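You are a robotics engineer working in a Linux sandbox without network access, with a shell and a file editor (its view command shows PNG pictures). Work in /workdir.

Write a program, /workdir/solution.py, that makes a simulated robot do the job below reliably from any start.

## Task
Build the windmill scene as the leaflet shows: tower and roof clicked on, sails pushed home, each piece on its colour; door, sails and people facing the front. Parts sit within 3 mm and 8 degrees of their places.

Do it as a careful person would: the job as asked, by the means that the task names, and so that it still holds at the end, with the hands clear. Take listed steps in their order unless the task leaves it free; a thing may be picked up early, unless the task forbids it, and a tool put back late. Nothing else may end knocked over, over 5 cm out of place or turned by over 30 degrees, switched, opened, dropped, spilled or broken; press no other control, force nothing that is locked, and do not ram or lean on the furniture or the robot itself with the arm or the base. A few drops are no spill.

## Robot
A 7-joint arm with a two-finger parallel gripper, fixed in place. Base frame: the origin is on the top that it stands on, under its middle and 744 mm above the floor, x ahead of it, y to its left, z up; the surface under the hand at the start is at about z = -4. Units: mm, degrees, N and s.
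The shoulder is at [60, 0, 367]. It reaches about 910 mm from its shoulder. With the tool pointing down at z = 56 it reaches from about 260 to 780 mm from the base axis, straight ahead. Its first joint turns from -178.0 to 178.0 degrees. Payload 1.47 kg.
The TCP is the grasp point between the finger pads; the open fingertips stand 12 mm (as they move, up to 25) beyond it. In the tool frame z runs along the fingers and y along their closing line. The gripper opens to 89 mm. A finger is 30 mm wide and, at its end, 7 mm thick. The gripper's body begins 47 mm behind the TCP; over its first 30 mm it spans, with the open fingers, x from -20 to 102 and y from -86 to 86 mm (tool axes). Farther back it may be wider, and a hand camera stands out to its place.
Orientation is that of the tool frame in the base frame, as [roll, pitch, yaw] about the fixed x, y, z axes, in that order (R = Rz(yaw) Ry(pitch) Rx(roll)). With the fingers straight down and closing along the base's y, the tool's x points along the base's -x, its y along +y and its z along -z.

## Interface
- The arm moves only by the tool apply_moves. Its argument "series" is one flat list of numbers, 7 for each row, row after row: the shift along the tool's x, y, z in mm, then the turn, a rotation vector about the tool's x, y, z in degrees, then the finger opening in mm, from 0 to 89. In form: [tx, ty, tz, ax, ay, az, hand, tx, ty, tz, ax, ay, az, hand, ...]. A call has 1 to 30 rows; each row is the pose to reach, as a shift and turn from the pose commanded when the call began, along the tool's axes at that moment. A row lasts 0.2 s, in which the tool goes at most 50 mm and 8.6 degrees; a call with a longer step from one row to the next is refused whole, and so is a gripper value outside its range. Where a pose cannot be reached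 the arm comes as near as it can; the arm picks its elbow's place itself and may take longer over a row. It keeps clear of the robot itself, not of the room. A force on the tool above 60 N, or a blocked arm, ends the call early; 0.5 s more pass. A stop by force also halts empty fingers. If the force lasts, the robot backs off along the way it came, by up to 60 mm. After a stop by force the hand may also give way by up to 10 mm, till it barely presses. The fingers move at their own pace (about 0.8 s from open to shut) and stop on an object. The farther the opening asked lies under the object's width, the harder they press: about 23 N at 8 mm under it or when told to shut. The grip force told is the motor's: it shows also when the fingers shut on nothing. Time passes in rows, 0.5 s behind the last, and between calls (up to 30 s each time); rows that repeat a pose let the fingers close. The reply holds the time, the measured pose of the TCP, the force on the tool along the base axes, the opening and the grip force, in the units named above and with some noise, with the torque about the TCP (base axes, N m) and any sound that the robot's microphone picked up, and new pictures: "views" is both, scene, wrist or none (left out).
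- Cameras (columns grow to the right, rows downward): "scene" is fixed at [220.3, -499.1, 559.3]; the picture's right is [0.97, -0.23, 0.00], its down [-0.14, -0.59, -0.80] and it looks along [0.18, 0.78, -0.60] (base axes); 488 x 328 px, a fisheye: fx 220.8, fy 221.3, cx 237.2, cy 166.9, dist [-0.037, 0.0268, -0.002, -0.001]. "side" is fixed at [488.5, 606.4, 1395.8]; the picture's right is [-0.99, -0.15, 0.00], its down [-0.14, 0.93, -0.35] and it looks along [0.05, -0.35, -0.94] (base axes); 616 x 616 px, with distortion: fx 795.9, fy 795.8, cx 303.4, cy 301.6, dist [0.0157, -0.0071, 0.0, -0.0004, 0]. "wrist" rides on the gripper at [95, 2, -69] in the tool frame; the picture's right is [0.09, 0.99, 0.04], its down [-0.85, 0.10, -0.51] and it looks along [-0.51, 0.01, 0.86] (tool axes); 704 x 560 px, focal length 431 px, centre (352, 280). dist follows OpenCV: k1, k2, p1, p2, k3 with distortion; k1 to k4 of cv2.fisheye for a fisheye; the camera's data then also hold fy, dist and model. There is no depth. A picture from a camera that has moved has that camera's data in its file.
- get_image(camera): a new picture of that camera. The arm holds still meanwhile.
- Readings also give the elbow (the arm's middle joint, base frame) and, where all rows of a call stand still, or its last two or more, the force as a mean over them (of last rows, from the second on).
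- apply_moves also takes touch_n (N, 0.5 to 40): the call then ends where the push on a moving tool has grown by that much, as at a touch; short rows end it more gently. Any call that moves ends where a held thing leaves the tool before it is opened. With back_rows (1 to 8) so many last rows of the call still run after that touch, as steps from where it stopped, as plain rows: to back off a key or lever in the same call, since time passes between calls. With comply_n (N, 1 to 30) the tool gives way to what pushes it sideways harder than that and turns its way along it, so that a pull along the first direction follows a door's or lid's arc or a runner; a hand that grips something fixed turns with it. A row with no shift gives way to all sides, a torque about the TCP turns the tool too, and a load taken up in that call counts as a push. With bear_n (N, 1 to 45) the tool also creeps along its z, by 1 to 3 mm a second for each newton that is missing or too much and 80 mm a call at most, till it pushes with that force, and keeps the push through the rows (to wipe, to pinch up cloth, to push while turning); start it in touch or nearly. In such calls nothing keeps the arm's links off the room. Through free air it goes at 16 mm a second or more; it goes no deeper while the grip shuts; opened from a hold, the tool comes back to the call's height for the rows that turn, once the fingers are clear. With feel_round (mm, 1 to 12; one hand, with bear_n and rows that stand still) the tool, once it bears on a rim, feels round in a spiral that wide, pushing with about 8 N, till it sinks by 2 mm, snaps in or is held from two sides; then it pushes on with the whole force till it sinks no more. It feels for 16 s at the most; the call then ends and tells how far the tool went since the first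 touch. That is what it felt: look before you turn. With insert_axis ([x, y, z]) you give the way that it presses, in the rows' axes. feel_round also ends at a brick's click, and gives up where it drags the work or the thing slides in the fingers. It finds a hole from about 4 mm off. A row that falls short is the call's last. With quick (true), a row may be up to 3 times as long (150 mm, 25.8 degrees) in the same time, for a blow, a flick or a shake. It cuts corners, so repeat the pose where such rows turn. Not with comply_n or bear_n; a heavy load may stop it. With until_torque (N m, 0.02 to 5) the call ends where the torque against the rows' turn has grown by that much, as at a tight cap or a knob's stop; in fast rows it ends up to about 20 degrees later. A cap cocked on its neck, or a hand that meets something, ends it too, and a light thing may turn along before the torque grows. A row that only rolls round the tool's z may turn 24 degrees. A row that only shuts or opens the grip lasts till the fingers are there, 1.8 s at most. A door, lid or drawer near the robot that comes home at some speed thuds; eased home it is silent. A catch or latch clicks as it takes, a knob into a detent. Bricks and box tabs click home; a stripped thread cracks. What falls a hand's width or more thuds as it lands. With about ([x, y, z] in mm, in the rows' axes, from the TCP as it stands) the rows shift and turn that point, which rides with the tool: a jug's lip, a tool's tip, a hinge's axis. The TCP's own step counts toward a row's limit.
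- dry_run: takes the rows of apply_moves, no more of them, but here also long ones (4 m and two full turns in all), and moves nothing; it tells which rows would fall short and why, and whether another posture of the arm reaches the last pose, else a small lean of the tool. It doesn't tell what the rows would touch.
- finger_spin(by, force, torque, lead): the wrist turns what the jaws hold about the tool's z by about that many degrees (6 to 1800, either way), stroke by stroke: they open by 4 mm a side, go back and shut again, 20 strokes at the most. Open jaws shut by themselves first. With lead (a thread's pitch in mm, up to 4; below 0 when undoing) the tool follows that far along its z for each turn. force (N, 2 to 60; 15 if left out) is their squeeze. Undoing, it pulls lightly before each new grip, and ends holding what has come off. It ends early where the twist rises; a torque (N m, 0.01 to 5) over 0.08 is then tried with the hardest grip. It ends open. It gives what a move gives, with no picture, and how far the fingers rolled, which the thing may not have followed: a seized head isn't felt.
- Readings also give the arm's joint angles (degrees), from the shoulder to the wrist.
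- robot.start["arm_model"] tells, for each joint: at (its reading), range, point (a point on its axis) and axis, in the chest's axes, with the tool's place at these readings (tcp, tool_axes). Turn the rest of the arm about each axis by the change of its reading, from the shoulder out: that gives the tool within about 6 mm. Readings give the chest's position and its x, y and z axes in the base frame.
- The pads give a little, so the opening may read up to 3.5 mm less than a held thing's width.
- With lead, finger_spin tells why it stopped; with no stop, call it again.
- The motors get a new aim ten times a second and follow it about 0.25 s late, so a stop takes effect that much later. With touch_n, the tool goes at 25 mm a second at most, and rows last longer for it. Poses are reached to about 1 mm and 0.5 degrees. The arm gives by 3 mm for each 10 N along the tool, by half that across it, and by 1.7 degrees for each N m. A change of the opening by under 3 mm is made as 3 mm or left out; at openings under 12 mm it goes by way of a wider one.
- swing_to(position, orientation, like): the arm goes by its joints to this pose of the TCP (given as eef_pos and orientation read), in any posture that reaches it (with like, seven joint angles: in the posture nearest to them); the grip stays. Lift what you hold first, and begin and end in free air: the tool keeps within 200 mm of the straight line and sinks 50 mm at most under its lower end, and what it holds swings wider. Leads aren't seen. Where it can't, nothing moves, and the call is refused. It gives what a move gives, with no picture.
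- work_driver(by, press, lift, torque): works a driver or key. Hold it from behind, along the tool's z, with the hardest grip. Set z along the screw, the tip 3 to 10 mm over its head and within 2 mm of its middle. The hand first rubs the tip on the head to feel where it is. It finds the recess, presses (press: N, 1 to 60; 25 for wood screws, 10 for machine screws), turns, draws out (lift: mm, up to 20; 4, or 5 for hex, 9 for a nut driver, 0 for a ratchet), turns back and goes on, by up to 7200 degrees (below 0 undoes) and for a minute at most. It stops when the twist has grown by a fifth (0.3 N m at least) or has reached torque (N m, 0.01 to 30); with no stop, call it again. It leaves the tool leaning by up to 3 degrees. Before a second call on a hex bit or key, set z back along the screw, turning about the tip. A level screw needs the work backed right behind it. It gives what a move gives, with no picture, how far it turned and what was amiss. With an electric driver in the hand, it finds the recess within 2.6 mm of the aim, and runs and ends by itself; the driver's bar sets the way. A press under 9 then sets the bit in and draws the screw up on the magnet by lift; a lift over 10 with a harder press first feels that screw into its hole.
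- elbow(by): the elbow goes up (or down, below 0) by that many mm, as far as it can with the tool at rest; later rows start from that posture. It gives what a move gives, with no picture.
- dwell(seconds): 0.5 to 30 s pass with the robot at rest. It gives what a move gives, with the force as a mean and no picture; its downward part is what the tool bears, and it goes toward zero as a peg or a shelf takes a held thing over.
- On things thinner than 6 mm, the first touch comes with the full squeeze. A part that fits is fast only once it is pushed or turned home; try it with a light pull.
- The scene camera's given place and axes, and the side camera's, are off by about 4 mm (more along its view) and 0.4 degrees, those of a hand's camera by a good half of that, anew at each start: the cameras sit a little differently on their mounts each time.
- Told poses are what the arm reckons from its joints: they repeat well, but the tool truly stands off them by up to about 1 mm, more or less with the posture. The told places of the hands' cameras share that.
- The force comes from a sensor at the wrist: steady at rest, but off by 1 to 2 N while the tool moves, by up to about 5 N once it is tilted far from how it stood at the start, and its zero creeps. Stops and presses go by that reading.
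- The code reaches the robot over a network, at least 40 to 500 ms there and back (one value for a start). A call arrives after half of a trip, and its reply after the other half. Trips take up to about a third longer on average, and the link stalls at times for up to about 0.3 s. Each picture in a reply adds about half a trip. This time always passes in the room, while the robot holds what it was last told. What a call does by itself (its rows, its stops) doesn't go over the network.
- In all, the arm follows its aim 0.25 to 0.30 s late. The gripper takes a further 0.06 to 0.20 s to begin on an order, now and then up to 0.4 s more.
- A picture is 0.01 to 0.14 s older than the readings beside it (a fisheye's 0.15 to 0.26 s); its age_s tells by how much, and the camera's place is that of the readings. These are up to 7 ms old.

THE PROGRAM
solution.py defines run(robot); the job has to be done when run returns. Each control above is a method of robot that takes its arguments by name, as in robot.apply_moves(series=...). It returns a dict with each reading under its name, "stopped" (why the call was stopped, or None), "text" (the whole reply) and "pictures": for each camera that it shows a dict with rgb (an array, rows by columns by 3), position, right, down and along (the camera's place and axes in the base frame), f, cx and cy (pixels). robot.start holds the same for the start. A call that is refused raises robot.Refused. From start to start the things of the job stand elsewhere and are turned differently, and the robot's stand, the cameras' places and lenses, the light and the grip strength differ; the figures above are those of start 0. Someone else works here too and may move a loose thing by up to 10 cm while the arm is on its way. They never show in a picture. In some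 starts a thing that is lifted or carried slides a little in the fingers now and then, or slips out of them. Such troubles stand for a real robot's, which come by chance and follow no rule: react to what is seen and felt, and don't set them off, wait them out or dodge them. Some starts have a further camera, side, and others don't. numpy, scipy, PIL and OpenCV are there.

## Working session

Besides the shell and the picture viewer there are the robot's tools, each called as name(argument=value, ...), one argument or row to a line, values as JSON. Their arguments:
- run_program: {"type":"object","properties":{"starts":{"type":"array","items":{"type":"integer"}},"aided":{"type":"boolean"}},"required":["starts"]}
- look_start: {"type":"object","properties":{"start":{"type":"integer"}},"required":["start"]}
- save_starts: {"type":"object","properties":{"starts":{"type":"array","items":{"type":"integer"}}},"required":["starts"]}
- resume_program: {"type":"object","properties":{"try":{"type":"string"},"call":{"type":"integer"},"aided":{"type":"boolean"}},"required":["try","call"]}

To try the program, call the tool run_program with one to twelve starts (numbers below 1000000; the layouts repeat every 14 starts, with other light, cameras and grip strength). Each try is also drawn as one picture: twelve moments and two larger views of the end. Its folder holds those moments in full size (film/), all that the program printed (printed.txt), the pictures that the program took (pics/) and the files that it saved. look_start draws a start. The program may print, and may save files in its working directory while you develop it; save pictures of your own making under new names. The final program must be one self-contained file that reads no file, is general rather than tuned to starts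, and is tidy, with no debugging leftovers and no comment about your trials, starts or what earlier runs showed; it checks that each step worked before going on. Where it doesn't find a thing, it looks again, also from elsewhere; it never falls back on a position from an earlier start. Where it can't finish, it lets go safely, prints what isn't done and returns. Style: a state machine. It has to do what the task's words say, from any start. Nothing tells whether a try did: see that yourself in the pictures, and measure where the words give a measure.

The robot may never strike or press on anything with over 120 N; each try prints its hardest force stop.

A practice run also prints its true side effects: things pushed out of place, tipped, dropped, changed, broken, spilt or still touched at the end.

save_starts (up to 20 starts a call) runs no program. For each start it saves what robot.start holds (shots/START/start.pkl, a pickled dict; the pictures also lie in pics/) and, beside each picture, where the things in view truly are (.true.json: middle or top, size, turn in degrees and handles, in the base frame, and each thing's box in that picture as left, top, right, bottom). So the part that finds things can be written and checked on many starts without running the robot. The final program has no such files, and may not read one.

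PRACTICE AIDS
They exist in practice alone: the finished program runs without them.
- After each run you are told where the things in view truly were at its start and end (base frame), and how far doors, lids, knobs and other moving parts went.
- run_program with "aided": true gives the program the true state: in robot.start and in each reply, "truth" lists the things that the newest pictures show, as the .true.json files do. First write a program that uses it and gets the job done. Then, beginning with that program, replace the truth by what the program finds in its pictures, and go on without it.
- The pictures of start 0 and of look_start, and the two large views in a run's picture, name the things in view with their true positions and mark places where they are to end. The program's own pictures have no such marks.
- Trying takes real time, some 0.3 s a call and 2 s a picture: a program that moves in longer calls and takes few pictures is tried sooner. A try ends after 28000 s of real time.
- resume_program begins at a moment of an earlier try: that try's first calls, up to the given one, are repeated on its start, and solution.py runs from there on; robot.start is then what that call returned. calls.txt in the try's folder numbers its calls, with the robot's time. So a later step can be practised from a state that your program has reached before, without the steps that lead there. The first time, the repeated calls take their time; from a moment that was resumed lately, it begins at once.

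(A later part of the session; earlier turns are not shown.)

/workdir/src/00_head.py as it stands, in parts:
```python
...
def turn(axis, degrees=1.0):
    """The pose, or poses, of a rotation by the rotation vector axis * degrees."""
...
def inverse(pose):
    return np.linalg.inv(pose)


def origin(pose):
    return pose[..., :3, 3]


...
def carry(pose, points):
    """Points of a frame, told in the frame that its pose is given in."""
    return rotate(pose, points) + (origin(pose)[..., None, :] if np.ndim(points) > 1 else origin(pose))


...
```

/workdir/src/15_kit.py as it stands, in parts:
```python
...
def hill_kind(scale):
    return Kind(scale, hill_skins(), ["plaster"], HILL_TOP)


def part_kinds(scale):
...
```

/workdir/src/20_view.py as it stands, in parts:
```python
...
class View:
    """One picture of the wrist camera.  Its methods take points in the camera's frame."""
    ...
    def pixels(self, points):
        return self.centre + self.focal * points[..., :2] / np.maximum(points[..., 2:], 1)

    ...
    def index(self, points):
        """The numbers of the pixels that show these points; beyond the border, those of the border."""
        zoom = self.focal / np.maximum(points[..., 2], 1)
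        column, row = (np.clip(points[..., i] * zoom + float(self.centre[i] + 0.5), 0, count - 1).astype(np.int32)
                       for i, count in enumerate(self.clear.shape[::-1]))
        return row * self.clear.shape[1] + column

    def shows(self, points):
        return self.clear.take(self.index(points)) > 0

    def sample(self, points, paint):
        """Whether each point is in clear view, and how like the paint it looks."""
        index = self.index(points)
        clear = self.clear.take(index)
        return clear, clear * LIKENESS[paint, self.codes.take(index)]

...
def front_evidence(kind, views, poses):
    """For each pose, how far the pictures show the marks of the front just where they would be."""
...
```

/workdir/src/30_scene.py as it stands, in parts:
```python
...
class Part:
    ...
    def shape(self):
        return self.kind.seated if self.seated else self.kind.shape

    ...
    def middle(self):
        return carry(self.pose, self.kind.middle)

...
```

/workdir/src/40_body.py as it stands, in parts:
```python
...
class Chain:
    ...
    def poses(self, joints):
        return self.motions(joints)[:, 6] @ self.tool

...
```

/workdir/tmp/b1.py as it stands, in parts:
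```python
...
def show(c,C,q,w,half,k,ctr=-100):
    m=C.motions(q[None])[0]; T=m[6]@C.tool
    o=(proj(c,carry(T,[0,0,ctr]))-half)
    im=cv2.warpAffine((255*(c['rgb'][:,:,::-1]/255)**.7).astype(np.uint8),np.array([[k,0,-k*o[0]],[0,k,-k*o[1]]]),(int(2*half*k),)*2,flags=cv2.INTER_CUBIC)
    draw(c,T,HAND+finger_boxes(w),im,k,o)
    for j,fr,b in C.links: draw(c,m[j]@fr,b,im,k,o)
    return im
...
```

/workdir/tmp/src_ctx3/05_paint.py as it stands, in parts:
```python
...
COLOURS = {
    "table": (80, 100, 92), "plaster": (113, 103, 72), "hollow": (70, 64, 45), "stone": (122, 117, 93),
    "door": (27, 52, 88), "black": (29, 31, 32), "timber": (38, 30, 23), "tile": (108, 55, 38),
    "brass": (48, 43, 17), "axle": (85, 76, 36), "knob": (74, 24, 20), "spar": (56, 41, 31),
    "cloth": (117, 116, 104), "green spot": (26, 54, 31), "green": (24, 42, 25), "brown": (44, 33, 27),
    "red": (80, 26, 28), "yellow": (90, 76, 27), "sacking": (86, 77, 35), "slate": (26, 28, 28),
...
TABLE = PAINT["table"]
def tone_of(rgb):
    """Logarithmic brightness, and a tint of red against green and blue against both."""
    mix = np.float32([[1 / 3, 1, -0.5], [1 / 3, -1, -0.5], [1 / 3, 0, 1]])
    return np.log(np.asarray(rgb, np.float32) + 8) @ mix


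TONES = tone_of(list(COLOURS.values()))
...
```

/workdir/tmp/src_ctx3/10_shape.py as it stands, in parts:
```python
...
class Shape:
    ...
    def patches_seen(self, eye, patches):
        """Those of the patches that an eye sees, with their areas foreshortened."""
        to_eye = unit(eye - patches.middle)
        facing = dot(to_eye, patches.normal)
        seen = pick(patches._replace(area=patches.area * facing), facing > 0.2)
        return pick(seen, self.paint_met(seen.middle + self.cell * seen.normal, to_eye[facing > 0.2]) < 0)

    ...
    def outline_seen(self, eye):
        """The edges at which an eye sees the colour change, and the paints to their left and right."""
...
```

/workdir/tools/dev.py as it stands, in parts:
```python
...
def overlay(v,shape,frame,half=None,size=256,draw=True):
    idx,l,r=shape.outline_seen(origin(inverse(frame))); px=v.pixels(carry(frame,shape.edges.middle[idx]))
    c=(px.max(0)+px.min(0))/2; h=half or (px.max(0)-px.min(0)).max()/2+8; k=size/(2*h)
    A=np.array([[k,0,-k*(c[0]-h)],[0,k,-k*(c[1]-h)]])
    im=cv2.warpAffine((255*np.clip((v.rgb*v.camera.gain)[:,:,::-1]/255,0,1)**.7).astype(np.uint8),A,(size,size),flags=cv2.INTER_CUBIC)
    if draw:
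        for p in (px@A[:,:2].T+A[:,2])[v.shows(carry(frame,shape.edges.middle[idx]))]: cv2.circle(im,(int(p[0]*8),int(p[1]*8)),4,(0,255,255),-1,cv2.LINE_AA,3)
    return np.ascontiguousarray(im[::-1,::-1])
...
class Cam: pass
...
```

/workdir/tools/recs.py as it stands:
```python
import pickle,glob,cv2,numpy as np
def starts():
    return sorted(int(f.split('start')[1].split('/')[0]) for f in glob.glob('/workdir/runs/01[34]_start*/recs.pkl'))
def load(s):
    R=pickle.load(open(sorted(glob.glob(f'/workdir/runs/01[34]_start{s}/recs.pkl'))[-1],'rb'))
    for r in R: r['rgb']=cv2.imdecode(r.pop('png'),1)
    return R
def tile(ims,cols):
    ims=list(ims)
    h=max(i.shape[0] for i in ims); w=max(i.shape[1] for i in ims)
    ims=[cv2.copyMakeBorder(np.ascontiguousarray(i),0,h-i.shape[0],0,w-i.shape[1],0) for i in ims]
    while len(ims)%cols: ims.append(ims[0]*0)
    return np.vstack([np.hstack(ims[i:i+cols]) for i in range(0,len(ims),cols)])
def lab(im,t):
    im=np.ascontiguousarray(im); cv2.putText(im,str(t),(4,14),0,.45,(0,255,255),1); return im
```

```bash
cd /workdir; cat >> tools/dev.py <<'E'
def rundir(s): return s if '_' in str(s) and os.path.isdir(str(s)) else sorted(glob.glob(f'/workdir/runs/{s}' if '_' in str(s) else f'/workdir/runs/*_start{s}'))[-1]
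def pics(s,want=None):
    f=open(rundir(s)+'/views.pkl','rb'); out={}
    while True:
        try: p=pickle.load(f)
        except Exception: return out
        if want is None or p['n'] in want: p['rgb']=cv2.imdecode(p['jpg'],1)
        del p['jpg']; out[p['n']]=p
def view_of(p,ref=None):
    c=Cam(); r=ref or p; c.mount,c.fix,c.gain=r['mount'],r['fix'],r['gain']; return View(c,p,p['w'])
E
cat > tools/show.py <<'E'
# show.py run pics... [part=name] [size=N] [next] [plain]: overlay of known poses; with part: crop
from dev import *
a=sys.argv[2:]; o=dict(x.split('=') for x in a if '=' in x); ns=[n for x in a if x[0].isdigit() for n in (range(int(x.split('-')[0]),int(x.split('-')[-1])+1))]
P=pics(sys.argv[1],ns); last=P[max(P)]; K=part_kinds(last['scale']); K['hill']=hill_kind(last['scale']); ims=[]
for n in ns:
    p=P[n]; v=view_of(p,last); q=P.get(n+1,p) if 'next' in a else p; poses=dict(q['poses'])
    if p['load'] is not None: poses[p['part']]=(v.tool@(p['load'] if q['load'] is None else q['load']),False)
    if 'part' in o:
        nm=p['part'] if o['part']=='' else [k for k in K if k.startswith(o['part'])][0]; pose,seated=poses.get(nm) or p['poses'][nm]
        im=overlay(v,K[nm].seated if seated else K[nm].shape,inverse(v.pose)@pose,size=int(o.get('size',300)),draw='plain' not in a)
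    else:
        im=np.ascontiguousarray((255*np.clip((v.rgb*v.camera.gain)[:,:,::-1]/255,0,1)**.7).astype(np.uint8))
        for nm,(pose,seated) in poses.items():
            sh=K[nm].seated if seated else K[nm].shape; fr=inverse(v.pose)@pose; pts=carry(fr,sh.edges.middle[sh.outline_seen(origin(inverse(fr)))[0]])
            if 'plain' not in a:
                for px in v.pixels(pts[v.shows(pts)]): cv2.circle(im,(int(px[0]*8),int(px[1]*8)),4,(0,255,255),-1,cv2.LINE_AA,3)
        k=int(o.get('size',480))/im.shape[1]; im=cv2.resize(im[::-1,::-1],None,fx=k,fy=k,interpolation=cv2.INTER_AREA)
    ims.append(lab(im,n))
cv2.imwrite('/workdir/tmp/a.png',tile(ims,min(len(ims),int(o.get('cols',1500//ims[0].shape[1])))))
E
grep -A32 "== SEAT sails" runs/015_start23/log.txt | cut -c1-160; grep -A8 "== CHECK sails" runs/015_start23/log.txt | cut -c1-160; grep -A12 "INSPECT tower call 77" runs/015_start26/log.txt | cut -c1-160;  grep -A6 "INSPECT left cypress call 603" runs/015_start23/log.txt | cut -c1-160; du -sh runs/015*
```

```text
== SEAT sails call 270 t 240 cpu 18
  pic 48 call 275 [421.  381.9 105.7] az 113 el -10
   measure_load sails 1 q 0.33 [-0.   0.   2.7] [-0.   1.4  0.2]  ERR [-3.   2.7  0.5] yaw 33.3 tilt 90.5/89
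   measure_load sails 1 q 0.24 [-0.7  0.8 -1.2] [-0.4  2.5 -1.8]  ERR [-6.8 -7.1  4.9] yaw 23.9 tilt 104.7/89
   refit hill 1 q 0.54 [ 0.6 -1.9  0.1] [ 0.  -0.   0.3]  ERR [-2.1  0.7  1.5] yaw 0.6 tilt 0.0/0
   refit tower 0 q 0.00 [0. 0. 0.] [0. 0. 0.]  ERR [-1.6  1.9  0.7] yaw 0.4 tilt 0.0/0
   refit roof 1 q 0.60 [ 0.5  2.2 -0.4] [ 0.   0.  -0.2]  ERR [-0.5 -0.1  2. ] yaw 0.7 tilt 0.0/0
    276 apply_moves [-7.  -0.8 39.7 -0.2  1.5  0.   0. ] at [462.9, 248.6, 146.6] F [0.38, 0.48, 0.47] w 18.7  
    277 apply_moves [ 0.6 -0.2 -0.2  0.1 -0.1  0.4  0. ] at [462.6, 249.4, 145.8] F [0.17, 0.45, 0.35] w 18.7  
    278 apply_moves [-0.3  0.3  0.4 -0.2 -0.3 -0.2  0. ] at [463.2, 248.8, 146.5] F [0.23, 0.46, 0.41] w 18.7  
  pic 49 call 279 [447.6 352.6 106.8] az 114 el -9
   measure_load sails 1 q 0.37 [-0.  -0.   0.1] [-0.  -0.2 -0. ]  ERR [-2.8  2.   0.5] yaw 19.7 tilt 90.0/89
   measure_load sails 1 q 0.27 [-4.8  0.3  0. ] [ 0.3 -8.7  1.4]  ERR [  1.3 -14.8   5.5] yaw 10.8 tilt 97.8/89
   refit hill 2 q 0.53 [-0.2 -0.3  0.2] [ 0.  -0.   0.1]  ERR [-2.2  1.1  1.6] yaw 0.7 tilt 0.0/0
   refit tower 1 q 0.44 [ 0.6  0.3 -0.2] [ 0.  -0.  -0.3]  ERR [-1.9  1.7  0.7] yaw 0.2 tilt 0.0/0
   refit roof 2 q 0.57 [-0.4 -0.6 -0. ] [-0.  0.  0.]  ERR [-1.   0.4  1.9] yaw 0.5 tilt 0.0/0
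    280 apply_moves [-0.7 -0.1  8.9  0.1  0.  -0.1  0. ] at [470.0, 243.0, 145.6] F [0.3, 0.53, 0.37] w 18.7  
    281 apply_moves [-0.2  0.4 -0.   0.1  0.  -0.1  0. ] at [470.1, 243.1, 146.5] F [0.24, 0.53, 0.51] w 18.7  
    282 apply_moves [ 0.1 -0.5  0.   0.1  0.  -0.1  0. ] at [470.2, 243.1, 146.5] F [0.29, 0.52, 0.48] w 18.7  
    283 apply_moves [-7.4  0.3 46.8  0.  -0.  -0.   0. ] at [474.1, 239.7, 146.2] F [0.4, 0.5, 0.8] w 18.7 stopped in row 6: the force on the tool changed by as
  pic 50 call 284 [458.  343.5 106.1] az 114 el -9
   measure_load sails 1 q 0.31 [ 0.7 -0.  -0. ] [-0. -0. -0.]  ERR [-3.7  3.4  0.7] yaw -14.7 tilt 89.9/89
   measure_load sails 1 q 0.23 [-2.   0.5 -3.6] [ 0.5  1.2 -0.2]  ERR [-4.8 -7.7  5. ] yaw -8.1 tilt 104.5/89
   refit hill 2 q 0.53 [ 0.3 -0.3  0.1] [ 0.  -0.   0.4]  ERR [-2.6  1.   1.7] yaw 1.0 tilt 0.0/0
   refit tower 2 q 0.44 [-0.1  0.7 -0.1] [ 0.  -0.  -0.4]  ERR [-2.9  1.7  0.7] yaw 0.2 tilt 0.0/0
   refit roof 2 q 0.54 [-0.1 -0.6  0.3] [-0.   0.   0.1]  ERR [-2.3  1.   2.2] yaw 0.6 tilt 0.0/0
    285 apply_moves [ 0.8 -0.  -5.2  0.  -0.  -0.   0. ] at [469.8, 243.9, 145.6] F [0.3, 0.5, 0.3] w 18.7  
    286 apply_moves [-1.7  0.4  1.1 -0.1  0.   0.3  0. ] at [470.2, 241.5, 146.7] F [0.31, 0.56, 0.42] w 18.7  
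    287 apply_moves [ 0.4  0.2 -0.5  0.   0.1 -0.1  0. ] at [469.8, 242.3, 146.7] F [0.37, 0.56, 0.35] w 18.7  
    288 apply_moves [-7.4  0.2 46.8 -0.  -0.  -0.   0. ] at [498.7, 215.4, 146.4] F [0.6, 1.4, 0.0] w 18.7 stopped in row 28: the force on the tool changed by a
    289 apply_moves [ 0.2  0.   0.  -0.  -0.  -0.   0. ] at [498.7, 215.4, 146.4] F [0.97, 0.99, 0.21] w 18.7  
    290 apply_moves [ 0.1  0.   0.  -0.  -0.  -0.   0. ] at [498.7, 215.5, 146.4] F [0.98, 0.75, 0.36] w 18.7  
    291 apply_moves [-0.   0.   0.  -0.  -0.  -0.  31.9] at [498.7, 215.5, 146.3] F [0.41, 0.57, 0.72] w 31.9  
== CHECK sails call 292 t 265 cpu 19
  pic 51 call 296 [395.5 304.  239.8] az 140 el 32
  pic 52 call 301 [606.1 367.9 261.4] az 60 el 32
   refit hill 2 q 0.61 [-0.7  3.5 -0.1] [ 0.  -0.  -0.7]  ERR [-0.5 -0.6  1.7] yaw 0.3 tilt 0.0/0
   refit tower 2 q 0.41 [-0.3 -0.6  0.2] [-0.   0.   0.2]  ERR [ 0.4 -0.1  0.8] yaw -0.3 tilt 0.0/0
   refit roof 2 q 0.59 [-0.2 -1.  -0.2] [-0. -0. -0.]  ERR [0.4 0.1 2. ] yaw 0.1 tilt 0.0/0
   measure_seated sails 2 q 0.24 [ 0.5 -0.7 -2.6] [-3.2 -1.  -1.2]  ERR [1.2 1.2 0.4] yaw 28.9 tilt 89.0/92
   LOST sails check
SETBACK check: the sails is not in its place
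== INSPECT tower call 77 t 83 cpu 11
  pic 21 call 84 [-66.4 435.7 180.9] az -160 el 44
  pic 22 call 89 [197.  600.6 172.1] az 40 el 32
   search tower 2 True [0.69, 0.25, 0.28, 0.24, 0.62] [ 54.9 480.6  55.6]  ERR [0.  0.5 0.1] yaw 7.7 tilt 0.0/0
  pic 23 call 92 [148.3 318.8 172.1] az -60 el 32
  pic 24 call 95 [ 22.8 664.2 173. ] az 100 el 32
  pic 25 call 98 [229.9 416.8 171.5] az -20 el 32
  pic 26 call 102 [-38.4 319.1 172.3] az -120 el 32
== PICK tower call 102 t 106 cpu 12
   grip cost 1.0 pitch 8 aside 2 h 38 spin 0 [ 86.   19.4   2.7 119.3   6.1  47.5  37.7]
   no route
SETBACK pick: there is no clear way for the arm
== RECOVER tower call 103 t 108 cpu 12
== INSPECT left cypress call 603 t 528 cpu 40
  pic 168 call 606 [ 509.9 -158.5  146.1] az 61 el 32
  pic 169 call 611 [ 358.5 -422.9  141. ] az -120 el 32
   search left cypress 2 False [0.2, 0.17, 0.1, 0.2, 0.0, 0.14] [ 434.6 -290.4   46.4]  ERR [104.6 -40.4  45.5] yaw 0.0 tilt 0.0/90
   LOST left cypress inspect
== SEARCH left cypress call 611 t 538 cpu 41
  pic 170 call 614 [  45.8 -474.8  463.8] az -99 el 67
185M	runs/015_start23
89M	runs/015_start26
```

```bash
cd /workdir/tools; python show.py 23 48 49 51 52 next size=640 cols=2 && cp ../tmp/a.png ../tmp/b.png && python show.py 26 21-26 part=tower size=240 next; cd ..; sed -n 600,612p runs/015_start23/calls.txt | cut -c1-330; python - <<'E'
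import sys; sys.path.insert(0,'/workdir/tools')
from dev import *
P=pics(23,[]); last=None
for n,p in P.items():
    h=[(t['name'],t['centre']) for t in p['truth'] if 'hill' in t['name'] or 'leaflet' in t['name'] and t['centre'][0]>500]
    if h and h!=last and len(h)==2: print(n,h,np.array(p['position'])); last=h
for n in range(160,170): print(n,np.array(P[n]['position']),[t['centre'] for t in P[n]['truth'] if 'hill' in t['name']])
E
```

```text
600 814.3 s swing_to
601 816.6 s swing_to
602 818.0 s swing_to
603 818.1 s get_image
604 820.8 s swing_to
605 821.7 s swing_to
606 821.8 s get_image
607 824.0 s swing_to
608 826.7 s swing_to
609 828.6 s swing_to
610 829.6 s swing_to
611 829.7 s get_image
612 831.1 s swing_to
2 [('plaster hill', [486.0, 142.0, 4.0]), ('leaflet', [714.0, 3.0, 115.0])] [ 506.3 -160.6  464.9]
43 [('plaster hill', [485.0, 142.0, 4.0]), ('leaflet', [714.0, 3.0, 115.0])] [436.5 267.  260.6]
51 [('plaster hill', [486.0, 142.0, 4.0]), ('leaflet', [714.0, 3.0, 115.0])] [395.5 304.  239.8]
68 [('plaster hill', [510.0, 114.0, 4.0]), ('leaflet', [714.0, 3.0, 115.0])] [707.6 277.2 238.1]
71 [('plaster hill', [511.0, 113.0, 4.0]), ('leaflet', [714.0, 3.0, 115.0])] [ 505.4 -162.   465.1]
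168 [('plaster hill', [451.0, -256.0, 52.0]), ('leaflet', [734.0, -23.0, 123.0])] [ 509.9 -158.5  146.1]
169 [('plaster hill', [441.0, -252.0, 19.0]), ('leaflet', [737.0, -22.0, 125.0])] [ 358.5 -422.9  141. ]
186 [('plaster hill', [379.0, -380.0, 4.0]), ('leaflet', [727.0, -14.0, 115.0])] [ 534.5 -205.5  218.1]
189 [('plaster hill', [239.0, -386.0, 4.0]), ('leaflet', [727.0, -14.0, 115.0])] [472.8 -72.2 147.8]
160 [ 432.5 -142.5  450.1] [[511.0, 113.0, 4.0]]
161 [ 312.2 -308.   449.6] [[511.0, 113.0, 4.0]]
162 [ 123.2 -392.5  449.9] [[511.0, 113.0, 4.0]]
163 [ -80.7 -372.3  449.8] []
164 [463.9  13.9 242.5] [[511.0, 113.0, 4.0]]
165 [507.7 269.5 242.1] [[511.0, 113.0, 4.0]]
166 [696.8  64.7 257.8] [[511.0, 113.0, 4.0]]
167 [311.9 204.3 214.4] [[511.0, 113.0, 4.0]]
168 [ 509.9 -158.5  146.1] [[451.0, -256.0, 52.0]]
169 [ 358.5 -422.9  141. ] [[441.0, -252.0, 19.0]]
```

View /workdir/tmp/b.png

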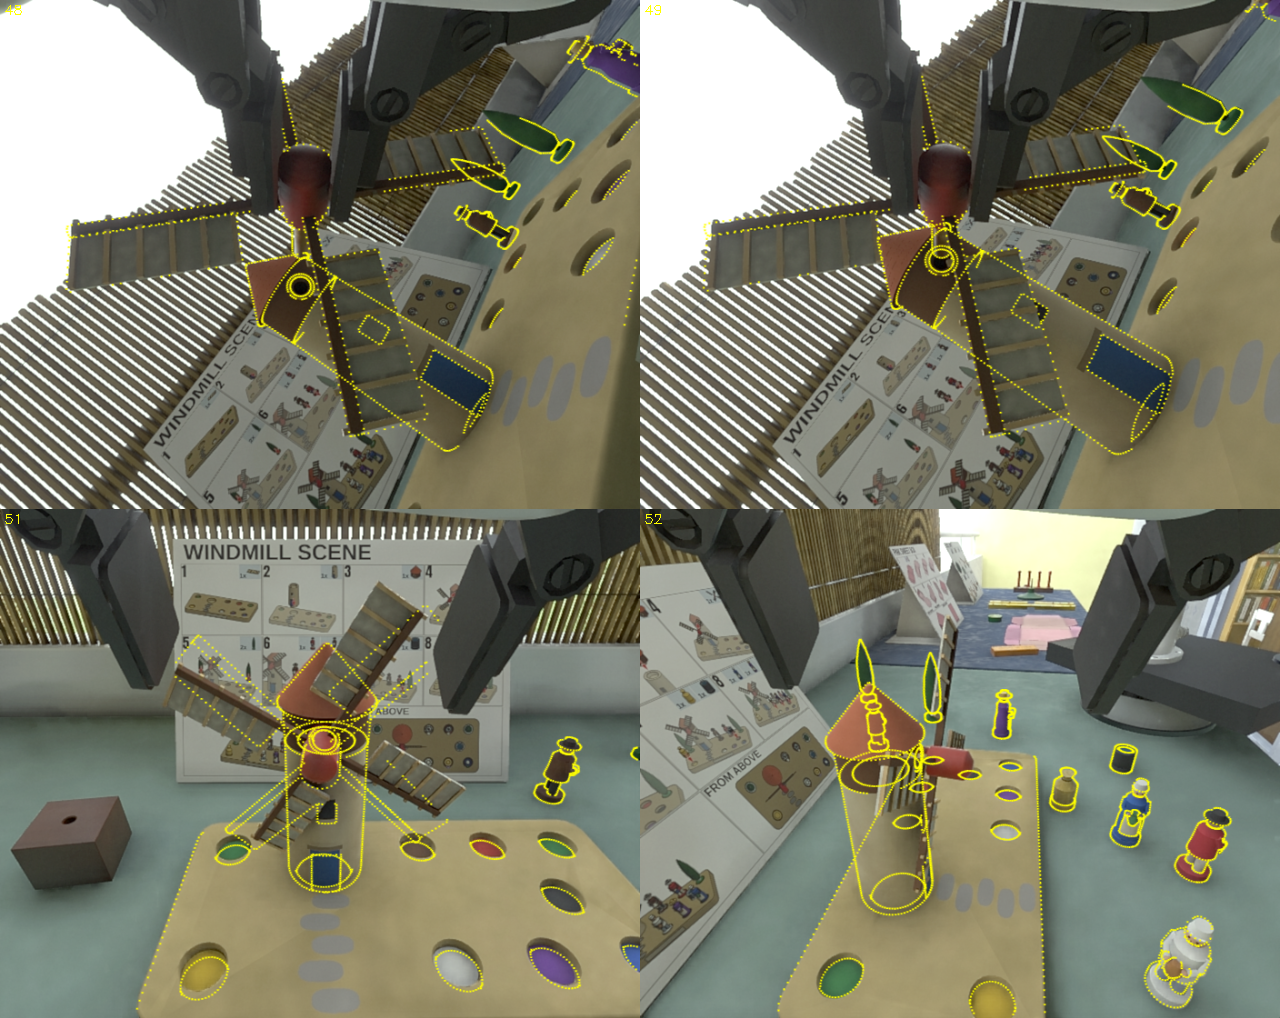

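View /workdir/tmp/a.png

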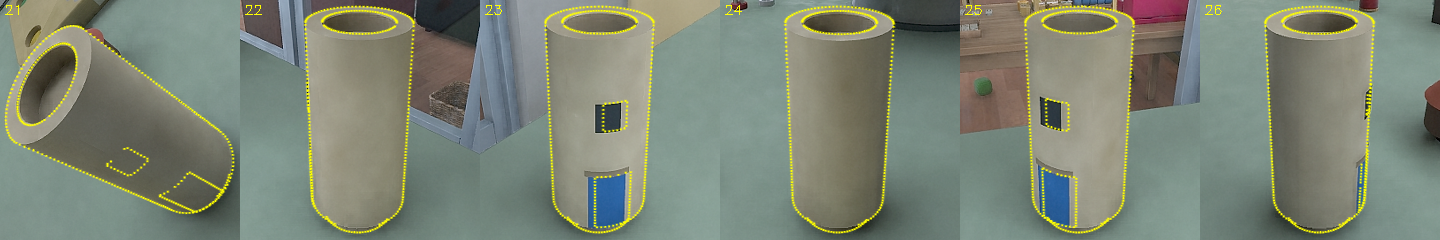

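```bash
cd /workdir/tools; cat > t12.py <<'E'
from dev import *
P=pics(26,range(21,28)); K=part_kinds(P[23]['scale']); k=K['tower']; pose=P[24]['poses']['tower'][0]@turn(Z,-7.7)
V=[view_of(P[n]) for n in range(21,27)]
print(front_evidence(k,V,pose@turn(Z,np.array([0,4,90.]))))
def cols(v,sh,pose):
    fr=inverse(v.pose)@pose; s=sh.patches_seen(origin(inverse(fr)),sh.patches); pts=carry(fr,s.middle); ok=v.shows(pts)
    for p in np.unique(s.paint[ok]):
        m=ok&(s.paint==p); c=v.rgb.reshape(-1,3)[v.index(pts[m])]*v.camera.gain
        print('  ',list(COLOURS)[p],np.median(c,0).round(),np.median(tone_of(c),0),TONES[p],'like %.2f table %.2f'%(v.sample(pts[m],p)[1].mean(),v.sample(pts[m],TABLE)[1].mean()))
cols(V[2],k.shape,pose); cols(V[4],k.shape,pose)
P=pics(23,range(44,53)); K=part_kinds(P[48]['scale'])
v=view_of(P[48]); cols(v,K['sails'].shape,v.tool@P[49]['load'])
for a in (-12,12): print(a); cols(view_of(P[51]),K['sails'].shape,P[51]['poses']['sails'][0]@turn(Z,a))
print('holder'); cols(view_of(P[46]),K['sails'].shape,P[47]['poses']['sails'][0])
E
python t12.py
```

```text
[[ 0.    0.   -0.12  0.   -0.09 -0.  ]
 [ 0.    0.   -0.13  0.   -0.12 -0.01]
 [ 0.   -0.27  0.   -0.1  -0.1   0.  ]]
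   hollow [79. 74. 60.] [ 4.37  0.07 -0.21] [ 4.2   0.08 -0.35] like 0.70 table 0.00
   stone [125. 126. 108.] [ 4.85  0.   -0.14] [ 4.77  0.04 -0.23] like 0.76 table 0.00
   door [ 20.  64. 128.] [ 4.17 -0.94  1.1 ] [ 4.07 -0.54  0.74] like 0.24 table 0.00
   black [24. 32. 38.] [ 3.67 -0.23  0.25] [ 3.65 -0.05  0.05] like 0.19 table 0.02
   hollow [67. 64. 54.] [ 4.24  0.05 -0.17] [ 4.2   0.08 -0.35] like 0.64 table 0.00
   stone [122. 120. 102.] [ 4.81  0.02 -0.16] [ 4.77  0.04 -0.23] like 0.81 table 0.00
   door [ 20.  60. 123.] [ 4.14 -0.93  1.1 ] [ 4.07 -0.54  0.74] like 0.29 table 0.00
   black [22. 29. 35.] [ 3.59 -0.22  0.25] [ 3.65 -0.05  0.05] like 0.23 table 0.02
   axle [57. 47. 32.] [ 3.95  0.19 -0.43] [ 4.25  0.1  -0.7 ] like 0.42 table 0.00
   knob [39. 17. 12.] [ 3.39  0.43 -0.31] [ 3.73  0.94 -0.6 ] like 0.34 table 0.00
   spar [28. 23. 17.] [ 3.39  0.21 -0.37] [ 3.9   0.27 -0.36] like 0.56 table 0.00
   cloth [43. 44. 31.] [ 3.87 -0.01 -0.19] [ 4.79  0.01 -0.11] like 0.40 table 0.00
-12
   axle [67. 34. 25.] [ 3.86  0.59 -0.46] [ 4.25  0.1  -0.7 ] like 0.06 table 0.00
   knob [77. 42. 35.] [ 4.05  0.67 -0.46] [ 3.73  0.94 -0.6 ] like 0.44 table 0.00
   spar [86. 87. 71.] [ 4.51  0.01 -0.16] [ 3.9   0.27 -0.36] like 0.16 table 0.20
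   cloth [86. 98. 84.] [ 4.57 -0.01 -0.15] [ 4.79  0.01 -0.11] like 0.37 table 0.20
12
   axle [72. 34. 24.] [ 3.87  0.59 -0.53] [ 4.25  0.1  -0.7 ] like 0.04 table 0.00
   knob [80. 46. 37.] [ 4.08  0.65 -0.42] [ 3.73  0.94 -0.6 ] like 0.36 table 0.00
   spar [64. 48. 32.] [ 4.05  0.26 -0.47] [ 3.9   0.27 -0.36] like 0.43 table 0.05
   cloth [61. 60. 44.] [ 4.14  0.02 -0.23] [ 4.79  0.01 -0.11] like 0.41 table 0.01
holder
   axle [38. 25. 18.] [ 3.54  0.33 -0.44] [ 4.25  0.1  -0.7 ] like 0.32 table 0.00
   knob [87. 26. 18.] [ 3.78  0.98 -0.77] [ 3.73  0.94 -0.6 ] like 0.64 table 0.00
   spar [63. 45. 30.] [ 3.96  0.3  -0.46] [ 3.9   0.27 -0.36] like 0.71 table 0.00
   cloth [142. 139. 118.] [ 4.94  0.01 -0.13] [ 4.79  0.01 -0.11] like 0.70 table 0.00
```

```bash
cd /workdir && wc -l src/*.py && cat build.sh && cat src/00_head.py src/05_paint.py src/10_shape.py
```

```text
  118 src/00_head.py
   51 src/05_paint.py
  160 src/10_shape.py
  163 src/15_kit.py
  183 src/20_view.py
  321 src/30_scene.py
  166 src/40_body.py
  167 src/45_arm.py
   77 src/50_eye.py
   44 src/55_grip.py
  343 src/60_job.py
 1793 total
#!/bin/sh
cd /workdir
if [ "$1" = final ]; then cat src/*.py > solution.py; else cat src/*.py exp/trace.py > solution.py; fi
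python -m py_compile solution.py && (python -m pyflakes solution.py 2>/dev/null; wc -l solution.py)
"""Builds the windmill scene of the leaflet, seeing with the wrist camera alone.

Lengths are in mm, except those of the kit's parts: these are in kit units (the
hill is 200 long) and the size of a unit is measured on the hill.  A pose is a
4 x 4 matrix.  A part's frame has its origin in the middle of its foot, z along
its axis and its front toward -y.
"""
from collections import Counter, namedtuple
from copy import copy
from enum import Enum, auto
from functools import cached_property
from itertools import product

import cv2
import numpy as np
from scipy.spatial.transform import Rotation

X, Y, Z = np.eye(3)


# ---------------------------------------------------------------- geometry

def unit(v):
    v = np.asarray(v, float)
    return v / np.maximum(np.linalg.norm(v, axis=-1, keepdims=True), 1e-12)


def norm(v):
    return np.linalg.norm(v, axis=-1)


def dot(a, b):
    return (a * b).sum(-1)


def shift(offset):
    """The pose, or poses, of a pure translation."""
    offset = np.asarray(offset, float)
    pose = np.tile(np.eye(4), offset.shape[:-1] + (1, 1))
    pose[..., :3, 3] = offset
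    return pose


def turn(axis, degrees=1.0):
    """The pose, or poses, of a rotation by the rotation vector axis * degrees."""
    vector = np.asarray(axis, float) * np.asarray(degrees, float)[..., None]
    pose = np.tile(np.eye(4), vector.shape[:-1] + (1, 1))
    matrix = Rotation.from_rotvec(vector.reshape(-1, 3), degrees=True).as_matrix()
    pose[..., :3, :3] = matrix.reshape(vector.shape[:-1] + (3, 3))
    return pose


def inverse(pose):
    return np.linalg.inv(pose)


def origin(pose):
    return pose[..., :3, 3]


def rotate(pose, vectors):
    return vectors @ np.swapaxes(pose[..., :3, :3], -1, -2)


def carry(pose, points):
    """Points of a frame, told in the frame that its pose is given in."""
    return rotate(pose, points) + (origin(pose)[..., None, :] if np.ndim(points) > 1 else origin(pose))


def turn_of(pose):
    """A pose's rotation vector in degrees."""
    return Rotation.from_matrix(pose[..., :3, :3]).as_rotvec(degrees=True)


def angle_between(a, b):
    return np.degrees(np.arccos(np.clip(dot(unit(a), unit(b)), -1, 1)))


def bearing(v):
    return np.degrees(np.arctan2(v[..., 1], v[..., 0]))


def heading(degrees):
    a = np.radians(degrees)
    return np.stack([np.cos(a), np.sin(a), 0 * a], -1)


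def wrap(degrees, period=360):
    return (degrees + period / 2) % period - period / 2


def swivel(a, b):
    """The shortest rotation that takes direction a to direction b."""
    return turn(unit(np.cross(a, b)), angle_between(a, b))


def twisted(pose, twist, pivot):
    """The pose turned by twist[3:] and shifted by twist[:3], both in the frame of the pivot."""
    return pivot @ shift(twist[..., :3]) @ turn(twist[..., 3:]) @ inverse(pivot) @ pose


def tilt_of(pose):
    return angle_between(rotate(pose, Z), Z)


def yaw_of(pose):
    return bearing(rotate(pose, X))


def upright(pose):
    return shift(origin(pose)) @ turn(Z, yaw_of(pose))


def lattice(*spans):
    """All points of a grid; each span is (from, to, step)."""
    axes = [np.linspace(a, b, 1 + int(np.ceil((b - a) / step))) for a, b, step in spans]
    return np.stack(np.meshgrid(*axes, indexing="ij"), -1).reshape(-1, len(spans))


# ---------------------------------------------------------------- colours

# RGB of each paint in a picture that is balanced on the table top.
COLOURS = {
    "table": (80, 100, 92), "plaster": (113, 103, 72), "hollow": (70, 64, 45), "stone": (122, 117, 93),
    "door": (27, 52, 88), "black": (29, 31, 32), "timber": (38, 30, 23), "tile": (108, 55, 38),
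    "brass": (48, 43, 17), "axle": (85, 76, 36), "knob": (74, 24, 20), "spar": (56, 41, 31),
    "cloth": (117, 116, 104), "green spot": (26, 54, 31), "green": (24, 42, 25), "brown": (44, 33, 27),
    "red": (80, 26, 28), "yellow": (90, 76, 27), "sacking": (86, 77, 35), "slate": (26, 28, 28),
    "white": (118, 123, 118), "purple": (49, 33, 76), "blue": (24, 42, 82), "water": (30, 50, 67),
    "linen": (86, 86, 76), "skin": (78, 61, 46), "grey": (58, 66, 69), "felt": (35, 33, 31),
    "straw": (127, 112, 61), "bread": (66, 50, 29), "lilac": (78, 70, 101), "jug": (33, 60, 40),
    "paper": (95, 98, 94),
}
PAINT = {name: index for index, name in enumerate(COLOURS)}
TABLE = PAINT["table"]


def tone_of(rgb):
    """Logarithmic brightness, and a tint of red against green and blue against both."""
    mix = np.float32([[1 / 3, 1, -0.5], [1 / 3, -1, -0.5], [1 / 3, 0, 1]])
    return np.log(np.asarray(rgb, np.float32) + 8) @ mix


TONES = tone_of(list(COLOURS.values()))


def colour_code(rgb):
    """Sorts colours into 16 steps of brightness and 64 x 64 tints, finest near the table's."""
    tone = tone_of(rgb) - TONES[TABLE]
    light = np.clip(11 + 5 * tone[..., 0], 0, 15).astype(np.uint16)
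    tint = np.clip(32 + 9 * np.arcsinh(10 * tone[..., 1:]), 0, 63).astype(np.uint16)
    return (light * 64 + tint[..., 0]) * 64 + tint[..., 1]


def likeness_table():
    """How like each paint each coded colour is, from 0 to 1; a last row stands for no paint."""
    steps = np.indices((16, 64, 64), np.float32).reshape(3, -1).T + 0.5
    light, tint = TONES[TABLE, 0] + (steps[:, 0] - 11) / 5, TONES[TABLE, 1:] + np.sinh((steps[:, 1:] - 32) / 9) / 10
    likeness = np.zeros((len(TONES) + 1, len(steps)), np.float32)
    for row, tone in zip(likeness, TONES):
        shade = np.maximum(light - tone[0] - 0.3, 0) / 0.25 + np.maximum(tone[0] - light - 0.6, 0) / 0.35
        strength, hue, off = norm(tone[1:]), unit(tone[1:]), tint - tone[1:]
        row[:] = np.exp(-0.5 * (shade ** 2 + (off @ hue / (0.12 + 0.2 * strength)) ** 2
                                + (off @ [hue[1], -hue[0]] / (0.09 + 0.16 * strength)) ** 2))
    likeness[TABLE] *= np.exp(-(norm(tint - TONES[TABLE, 1:]) / (0.04 + 1.7 * np.exp(-light))) ** 4)
    return np.where(np.arange(len(likeness))[:, None] == TABLE, likeness, likeness * (1 - likeness[TABLE]))


LIKENESS = likeness_table()

# ---------------------------------------------------------------- shapes

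Faces = namedtuple("Faces", "middle normal area paint across along")
Edges = namedtuple("Edges", "middle tangent left_normal right_normal left_paint right_paint convex")


def pick(rows, chosen):
    return type(rows)(*(column[chosen] for column in rows))


def joined(tables):
    return type(tables[0])(*map(np.concatenate, zip(*tables)))


def skin(grid, paints, closed):
    """Faces and edges of a grid of corner points; a closed grid wraps round."""
    across = (grid[1:, 1:] + grid[1:, :-1] - grid[:-1, 1:] - grid[:-1, :-1]) / 2
    along = (grid[1:, 1:] - grid[1:, :-1] + grid[:-1, 1:] - grid[:-1, :-1]) / 2
    middle = (grid[1:, 1:] + grid[1:, :-1] + grid[:-1, 1:] + grid[:-1, :-1]) / 4
    normal = np.cross(across, along)
    area, normal = norm(normal), unit(normal)
    paint = np.broadcast_to([PAINT[name] for name in paints], area.shape)
    faces = Faces(*(a.reshape(area.size, *a.shape[2:]) for a in (middle, normal, area, paint, across, along)))
    edges = []
    for axis, sense in ((0, 1), (1, -1)):
        corner, n, p = (np.moveaxis(a, axis, 0) for a in (grid, normal, paint))
        if closed and axis == 0:
            corner, n, p = corner[:-1], np.concatenate([n[-1:], n]), np.concatenate([p[-1:], p])
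        else:
            bare = np.full_like(p[:1], -1)
            n, p = np.concatenate([-n[:1], n, -n[-1:]]), np.concatenate([bare, p, bare])
        tangent = sense * (corner[:, 1:] - corner[:, :-1])
        convex = dot(np.cross(n[:-1], n[1:]), tangent) > -1e-9
        table = Edges((corner[:, 1:] + corner[:, :-1]) / 2, tangent, n[:-1], n[1:], p[:-1], p[1:], convex)
        edges.append(pick(table, norm(tangent) > 0.2))
    return faces, joined(edges)


def resampled(corners, step):
    """A polyline cut into short pieces: their ends, and the side that each lies on."""
    corners = np.asarray(corners, float)
    counts = np.maximum(1, np.round(norm(np.diff(corners, axis=0)) / step + 0.01)).astype(int)
    ends = [np.linspace(a, b, n, endpoint=False) for a, b, n in zip(corners, corners[1:], counts)]
    return np.vstack(ends + [corners[-1:]]), np.repeat(np.arange(len(counts)), counts)


def lathe(*profile, at=(0, 0, 0), axis=Z, arc=180, step=1.3):
    """A turned surface: (radius, height) corners from below, with paints named between them."""
    corners, paints = [], []
    for item in profile:
        if isinstance(item, str):
            paint = item
        else:
            corners.append(item)
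            paints.append(paint)
    line, side = resampled(corners, step)
    count = max(2, round(arc / 180 * max(12, 8 * round(line[:, 0].max() * 0.77 / step))))
    spokes = heading(np.linspace(-90 - arc, -90 + arc, count + 1))
    grid = spokes[:, None] * line[:, :1] + Z * line[:, 1:]
    return skin(carry(shift(at) @ swivel(Z, axis), grid), np.array(paints[1:])[side], arc == 180)


def rod(paint, a, b, radius):
    length = norm(np.subtract(b, a))
    return lathe(paint, (0, 0), (radius, 0), (radius, length), (0, length), at=a, axis=np.subtract(b, a))


def sheet(paint, corner, across, along, step=1.5):
    """A flat rectangle that faces along across x along."""
    u, v = (np.linspace(0, 1, 1 + max(1, round(norm(side) / step + 0.01))) for side in (across, along))
    return skin(np.add(corner, u[:, None, None] * across + v[:, None] * np.asarray(along)), [paint], False)


def globe(count):
    """Directions spread evenly all round."""
    z = (1 - (2 * np.arange(count) + 1) / count)[:, None]
    return heading(137.508 * np.arange(count)) * np.sqrt(1 - z * z) + z * Z


SIGHTS = globe(150)


class Shape:
    """What a thing looks like above the depth it is sunk to: coloured patches, edges, and cells that block the view."""

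    def __init__(self, skins, scale, sunk=-1):
        faces, edges = (joined(tables) for tables in zip(*skins))
        faces = faces._replace(middle=scale * faces.middle, across=scale * faces.across, along=scale * faces.along)
        edges = edges._replace(middle=scale * edges.middle, tangent=scale * edges.tangent)
        self.edges = pick(edges, edges.middle[:, 2] > scale * sunk)
        self.patches = self.thinned(pick(faces, faces.middle[:, 2] > scale * sunk))
        self.pieces = [scale * piece.middle[(piece.middle @ SIGHTS.T).argmax(0)] for piece, _ in skins]
        self.hull = faces.middle[np.unique(np.round(faces.middle / 3), axis=0, return_index=True)[1]]
        self.cell = cell = scale / 2
        self.low = faces.middle.min(0) - 8 * cell
        self.cells = np.full(((faces.middle.max(0) - self.low) / cell + 9).astype(int), -1, np.int8)
        grid = np.linspace(-0.5, 0.5, 2 + int(1.3 * max(norm(faces.across).max(), norm(faces.along).max()) / cell))
        for u, v, depth in product(grid, grid, (2.2, 1.1)):
            inside = faces.middle + u * faces.across + v * faces.along - depth * cell * faces.normal
            self.cells.flat[self.cell_of(inside.T)] = faces.paint
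        self.march = cell * np.arange(1, min(max(self.cells.shape), 110), 1.2)

    @staticmethod
    def thinned(faces):
        """A sample of the faces in which small coloured areas weigh more than their share."""
        random, sample = np.random.default_rng(0), []
        for paint in np.unique(faces.paint):
            own = pick(faces, faces.paint == paint)
            weight = (own.area.sum() / faces.area.sum()) ** 0.6
            count = int(40 + 300 * weight)
            chosen = random.choice(len(own.area), count, p=own.area / own.area.sum())
            sample.append(pick(own, chosen)._replace(area=np.full(count, weight / count)))
        return joined(sample)

    def cell_of(self, coordinates):
        index = [((values - low) / self.cell).astype(int) for values, low in zip(coordinates, self.low)]
        return np.ravel_multi_index(index, self.cells.shape, mode="clip")

    def paint_met(self, starts, directions):
        """The first paint that each ray meets, or -1."""
        met = self.cells.take(self.cell_of(a[:, None] + np.outer(b, self.march) for a, b in zip(starts.T, directions.T)))
        return met[np.arange(len(met)), (met >= 0).argmax(1)]

    def patches_seen(self, eye, patches):
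        """Those of the patches that an eye sees, with their areas foreshortened."""
        to_eye = unit(eye - patches.middle)
        facing = dot(to_eye, patches.normal)
        seen = pick(patches._replace(area=patches.area * facing), facing > 0.2)
        return pick(seen, self.paint_met(seen.middle + self.cell * seen.normal, to_eye[facing > 0.2]) < 0)

    @cached_property
    def samples(self):
        """For each of the sights, the places and paints of some patches that are in view from there."""
        random, places, paints = np.random.default_rng(0), [], []
        for sight in SIGHTS:
            seen = self.patches_seen(1e4 * sight, self.patches)
            seen = seen if len(seen.area) else self.patches
            share = np.cumsum(seen.area) / seen.area.sum()
            chosen = np.searchsorted(share, (random.permutation(90) + 0.5) / 90)
            places.append(seen.middle[chosen])
            paints.append(seen.paint[chosen])
        return np.float32(places), np.array(paints)

    def outline_seen(self, eye):
        """The edges at which an eye sees the colour change, and the paints to their left and right."""
        e = self.edges
        to_eye = unit(eye - e.middle)
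        left = np.where(dot(e.left_normal, to_eye) > 0, e.left_paint, -1)
        right = np.where(dot(e.right_normal, to_eye) > 0, e.right_paint, -1)
        index = np.flatnonzero((left != right) & (e.convex | (np.minimum(left, right) >= 0)))
        e, to_eye, left, right = pick(e, index), to_eye[index], left[index], right[index]
        side = (left < 0).astype(float) - (right < 0)
        outward = unit(unit(np.cross(to_eye, e.tangent)) * side[:, None] + (e.left_normal + e.right_normal) / 4)
        probe = e.middle + 1.3 * self.cell * outward
        behind = self.paint_met(probe, -to_eye)
        left, right = np.where(left < 0, behind, left), np.where(right < 0, behind, right)
        seen = (self.paint_met(probe + self.cell * to_eye, to_eye) < 0) & (left != right)
        return index[seen], left[seen], right[seen]
```

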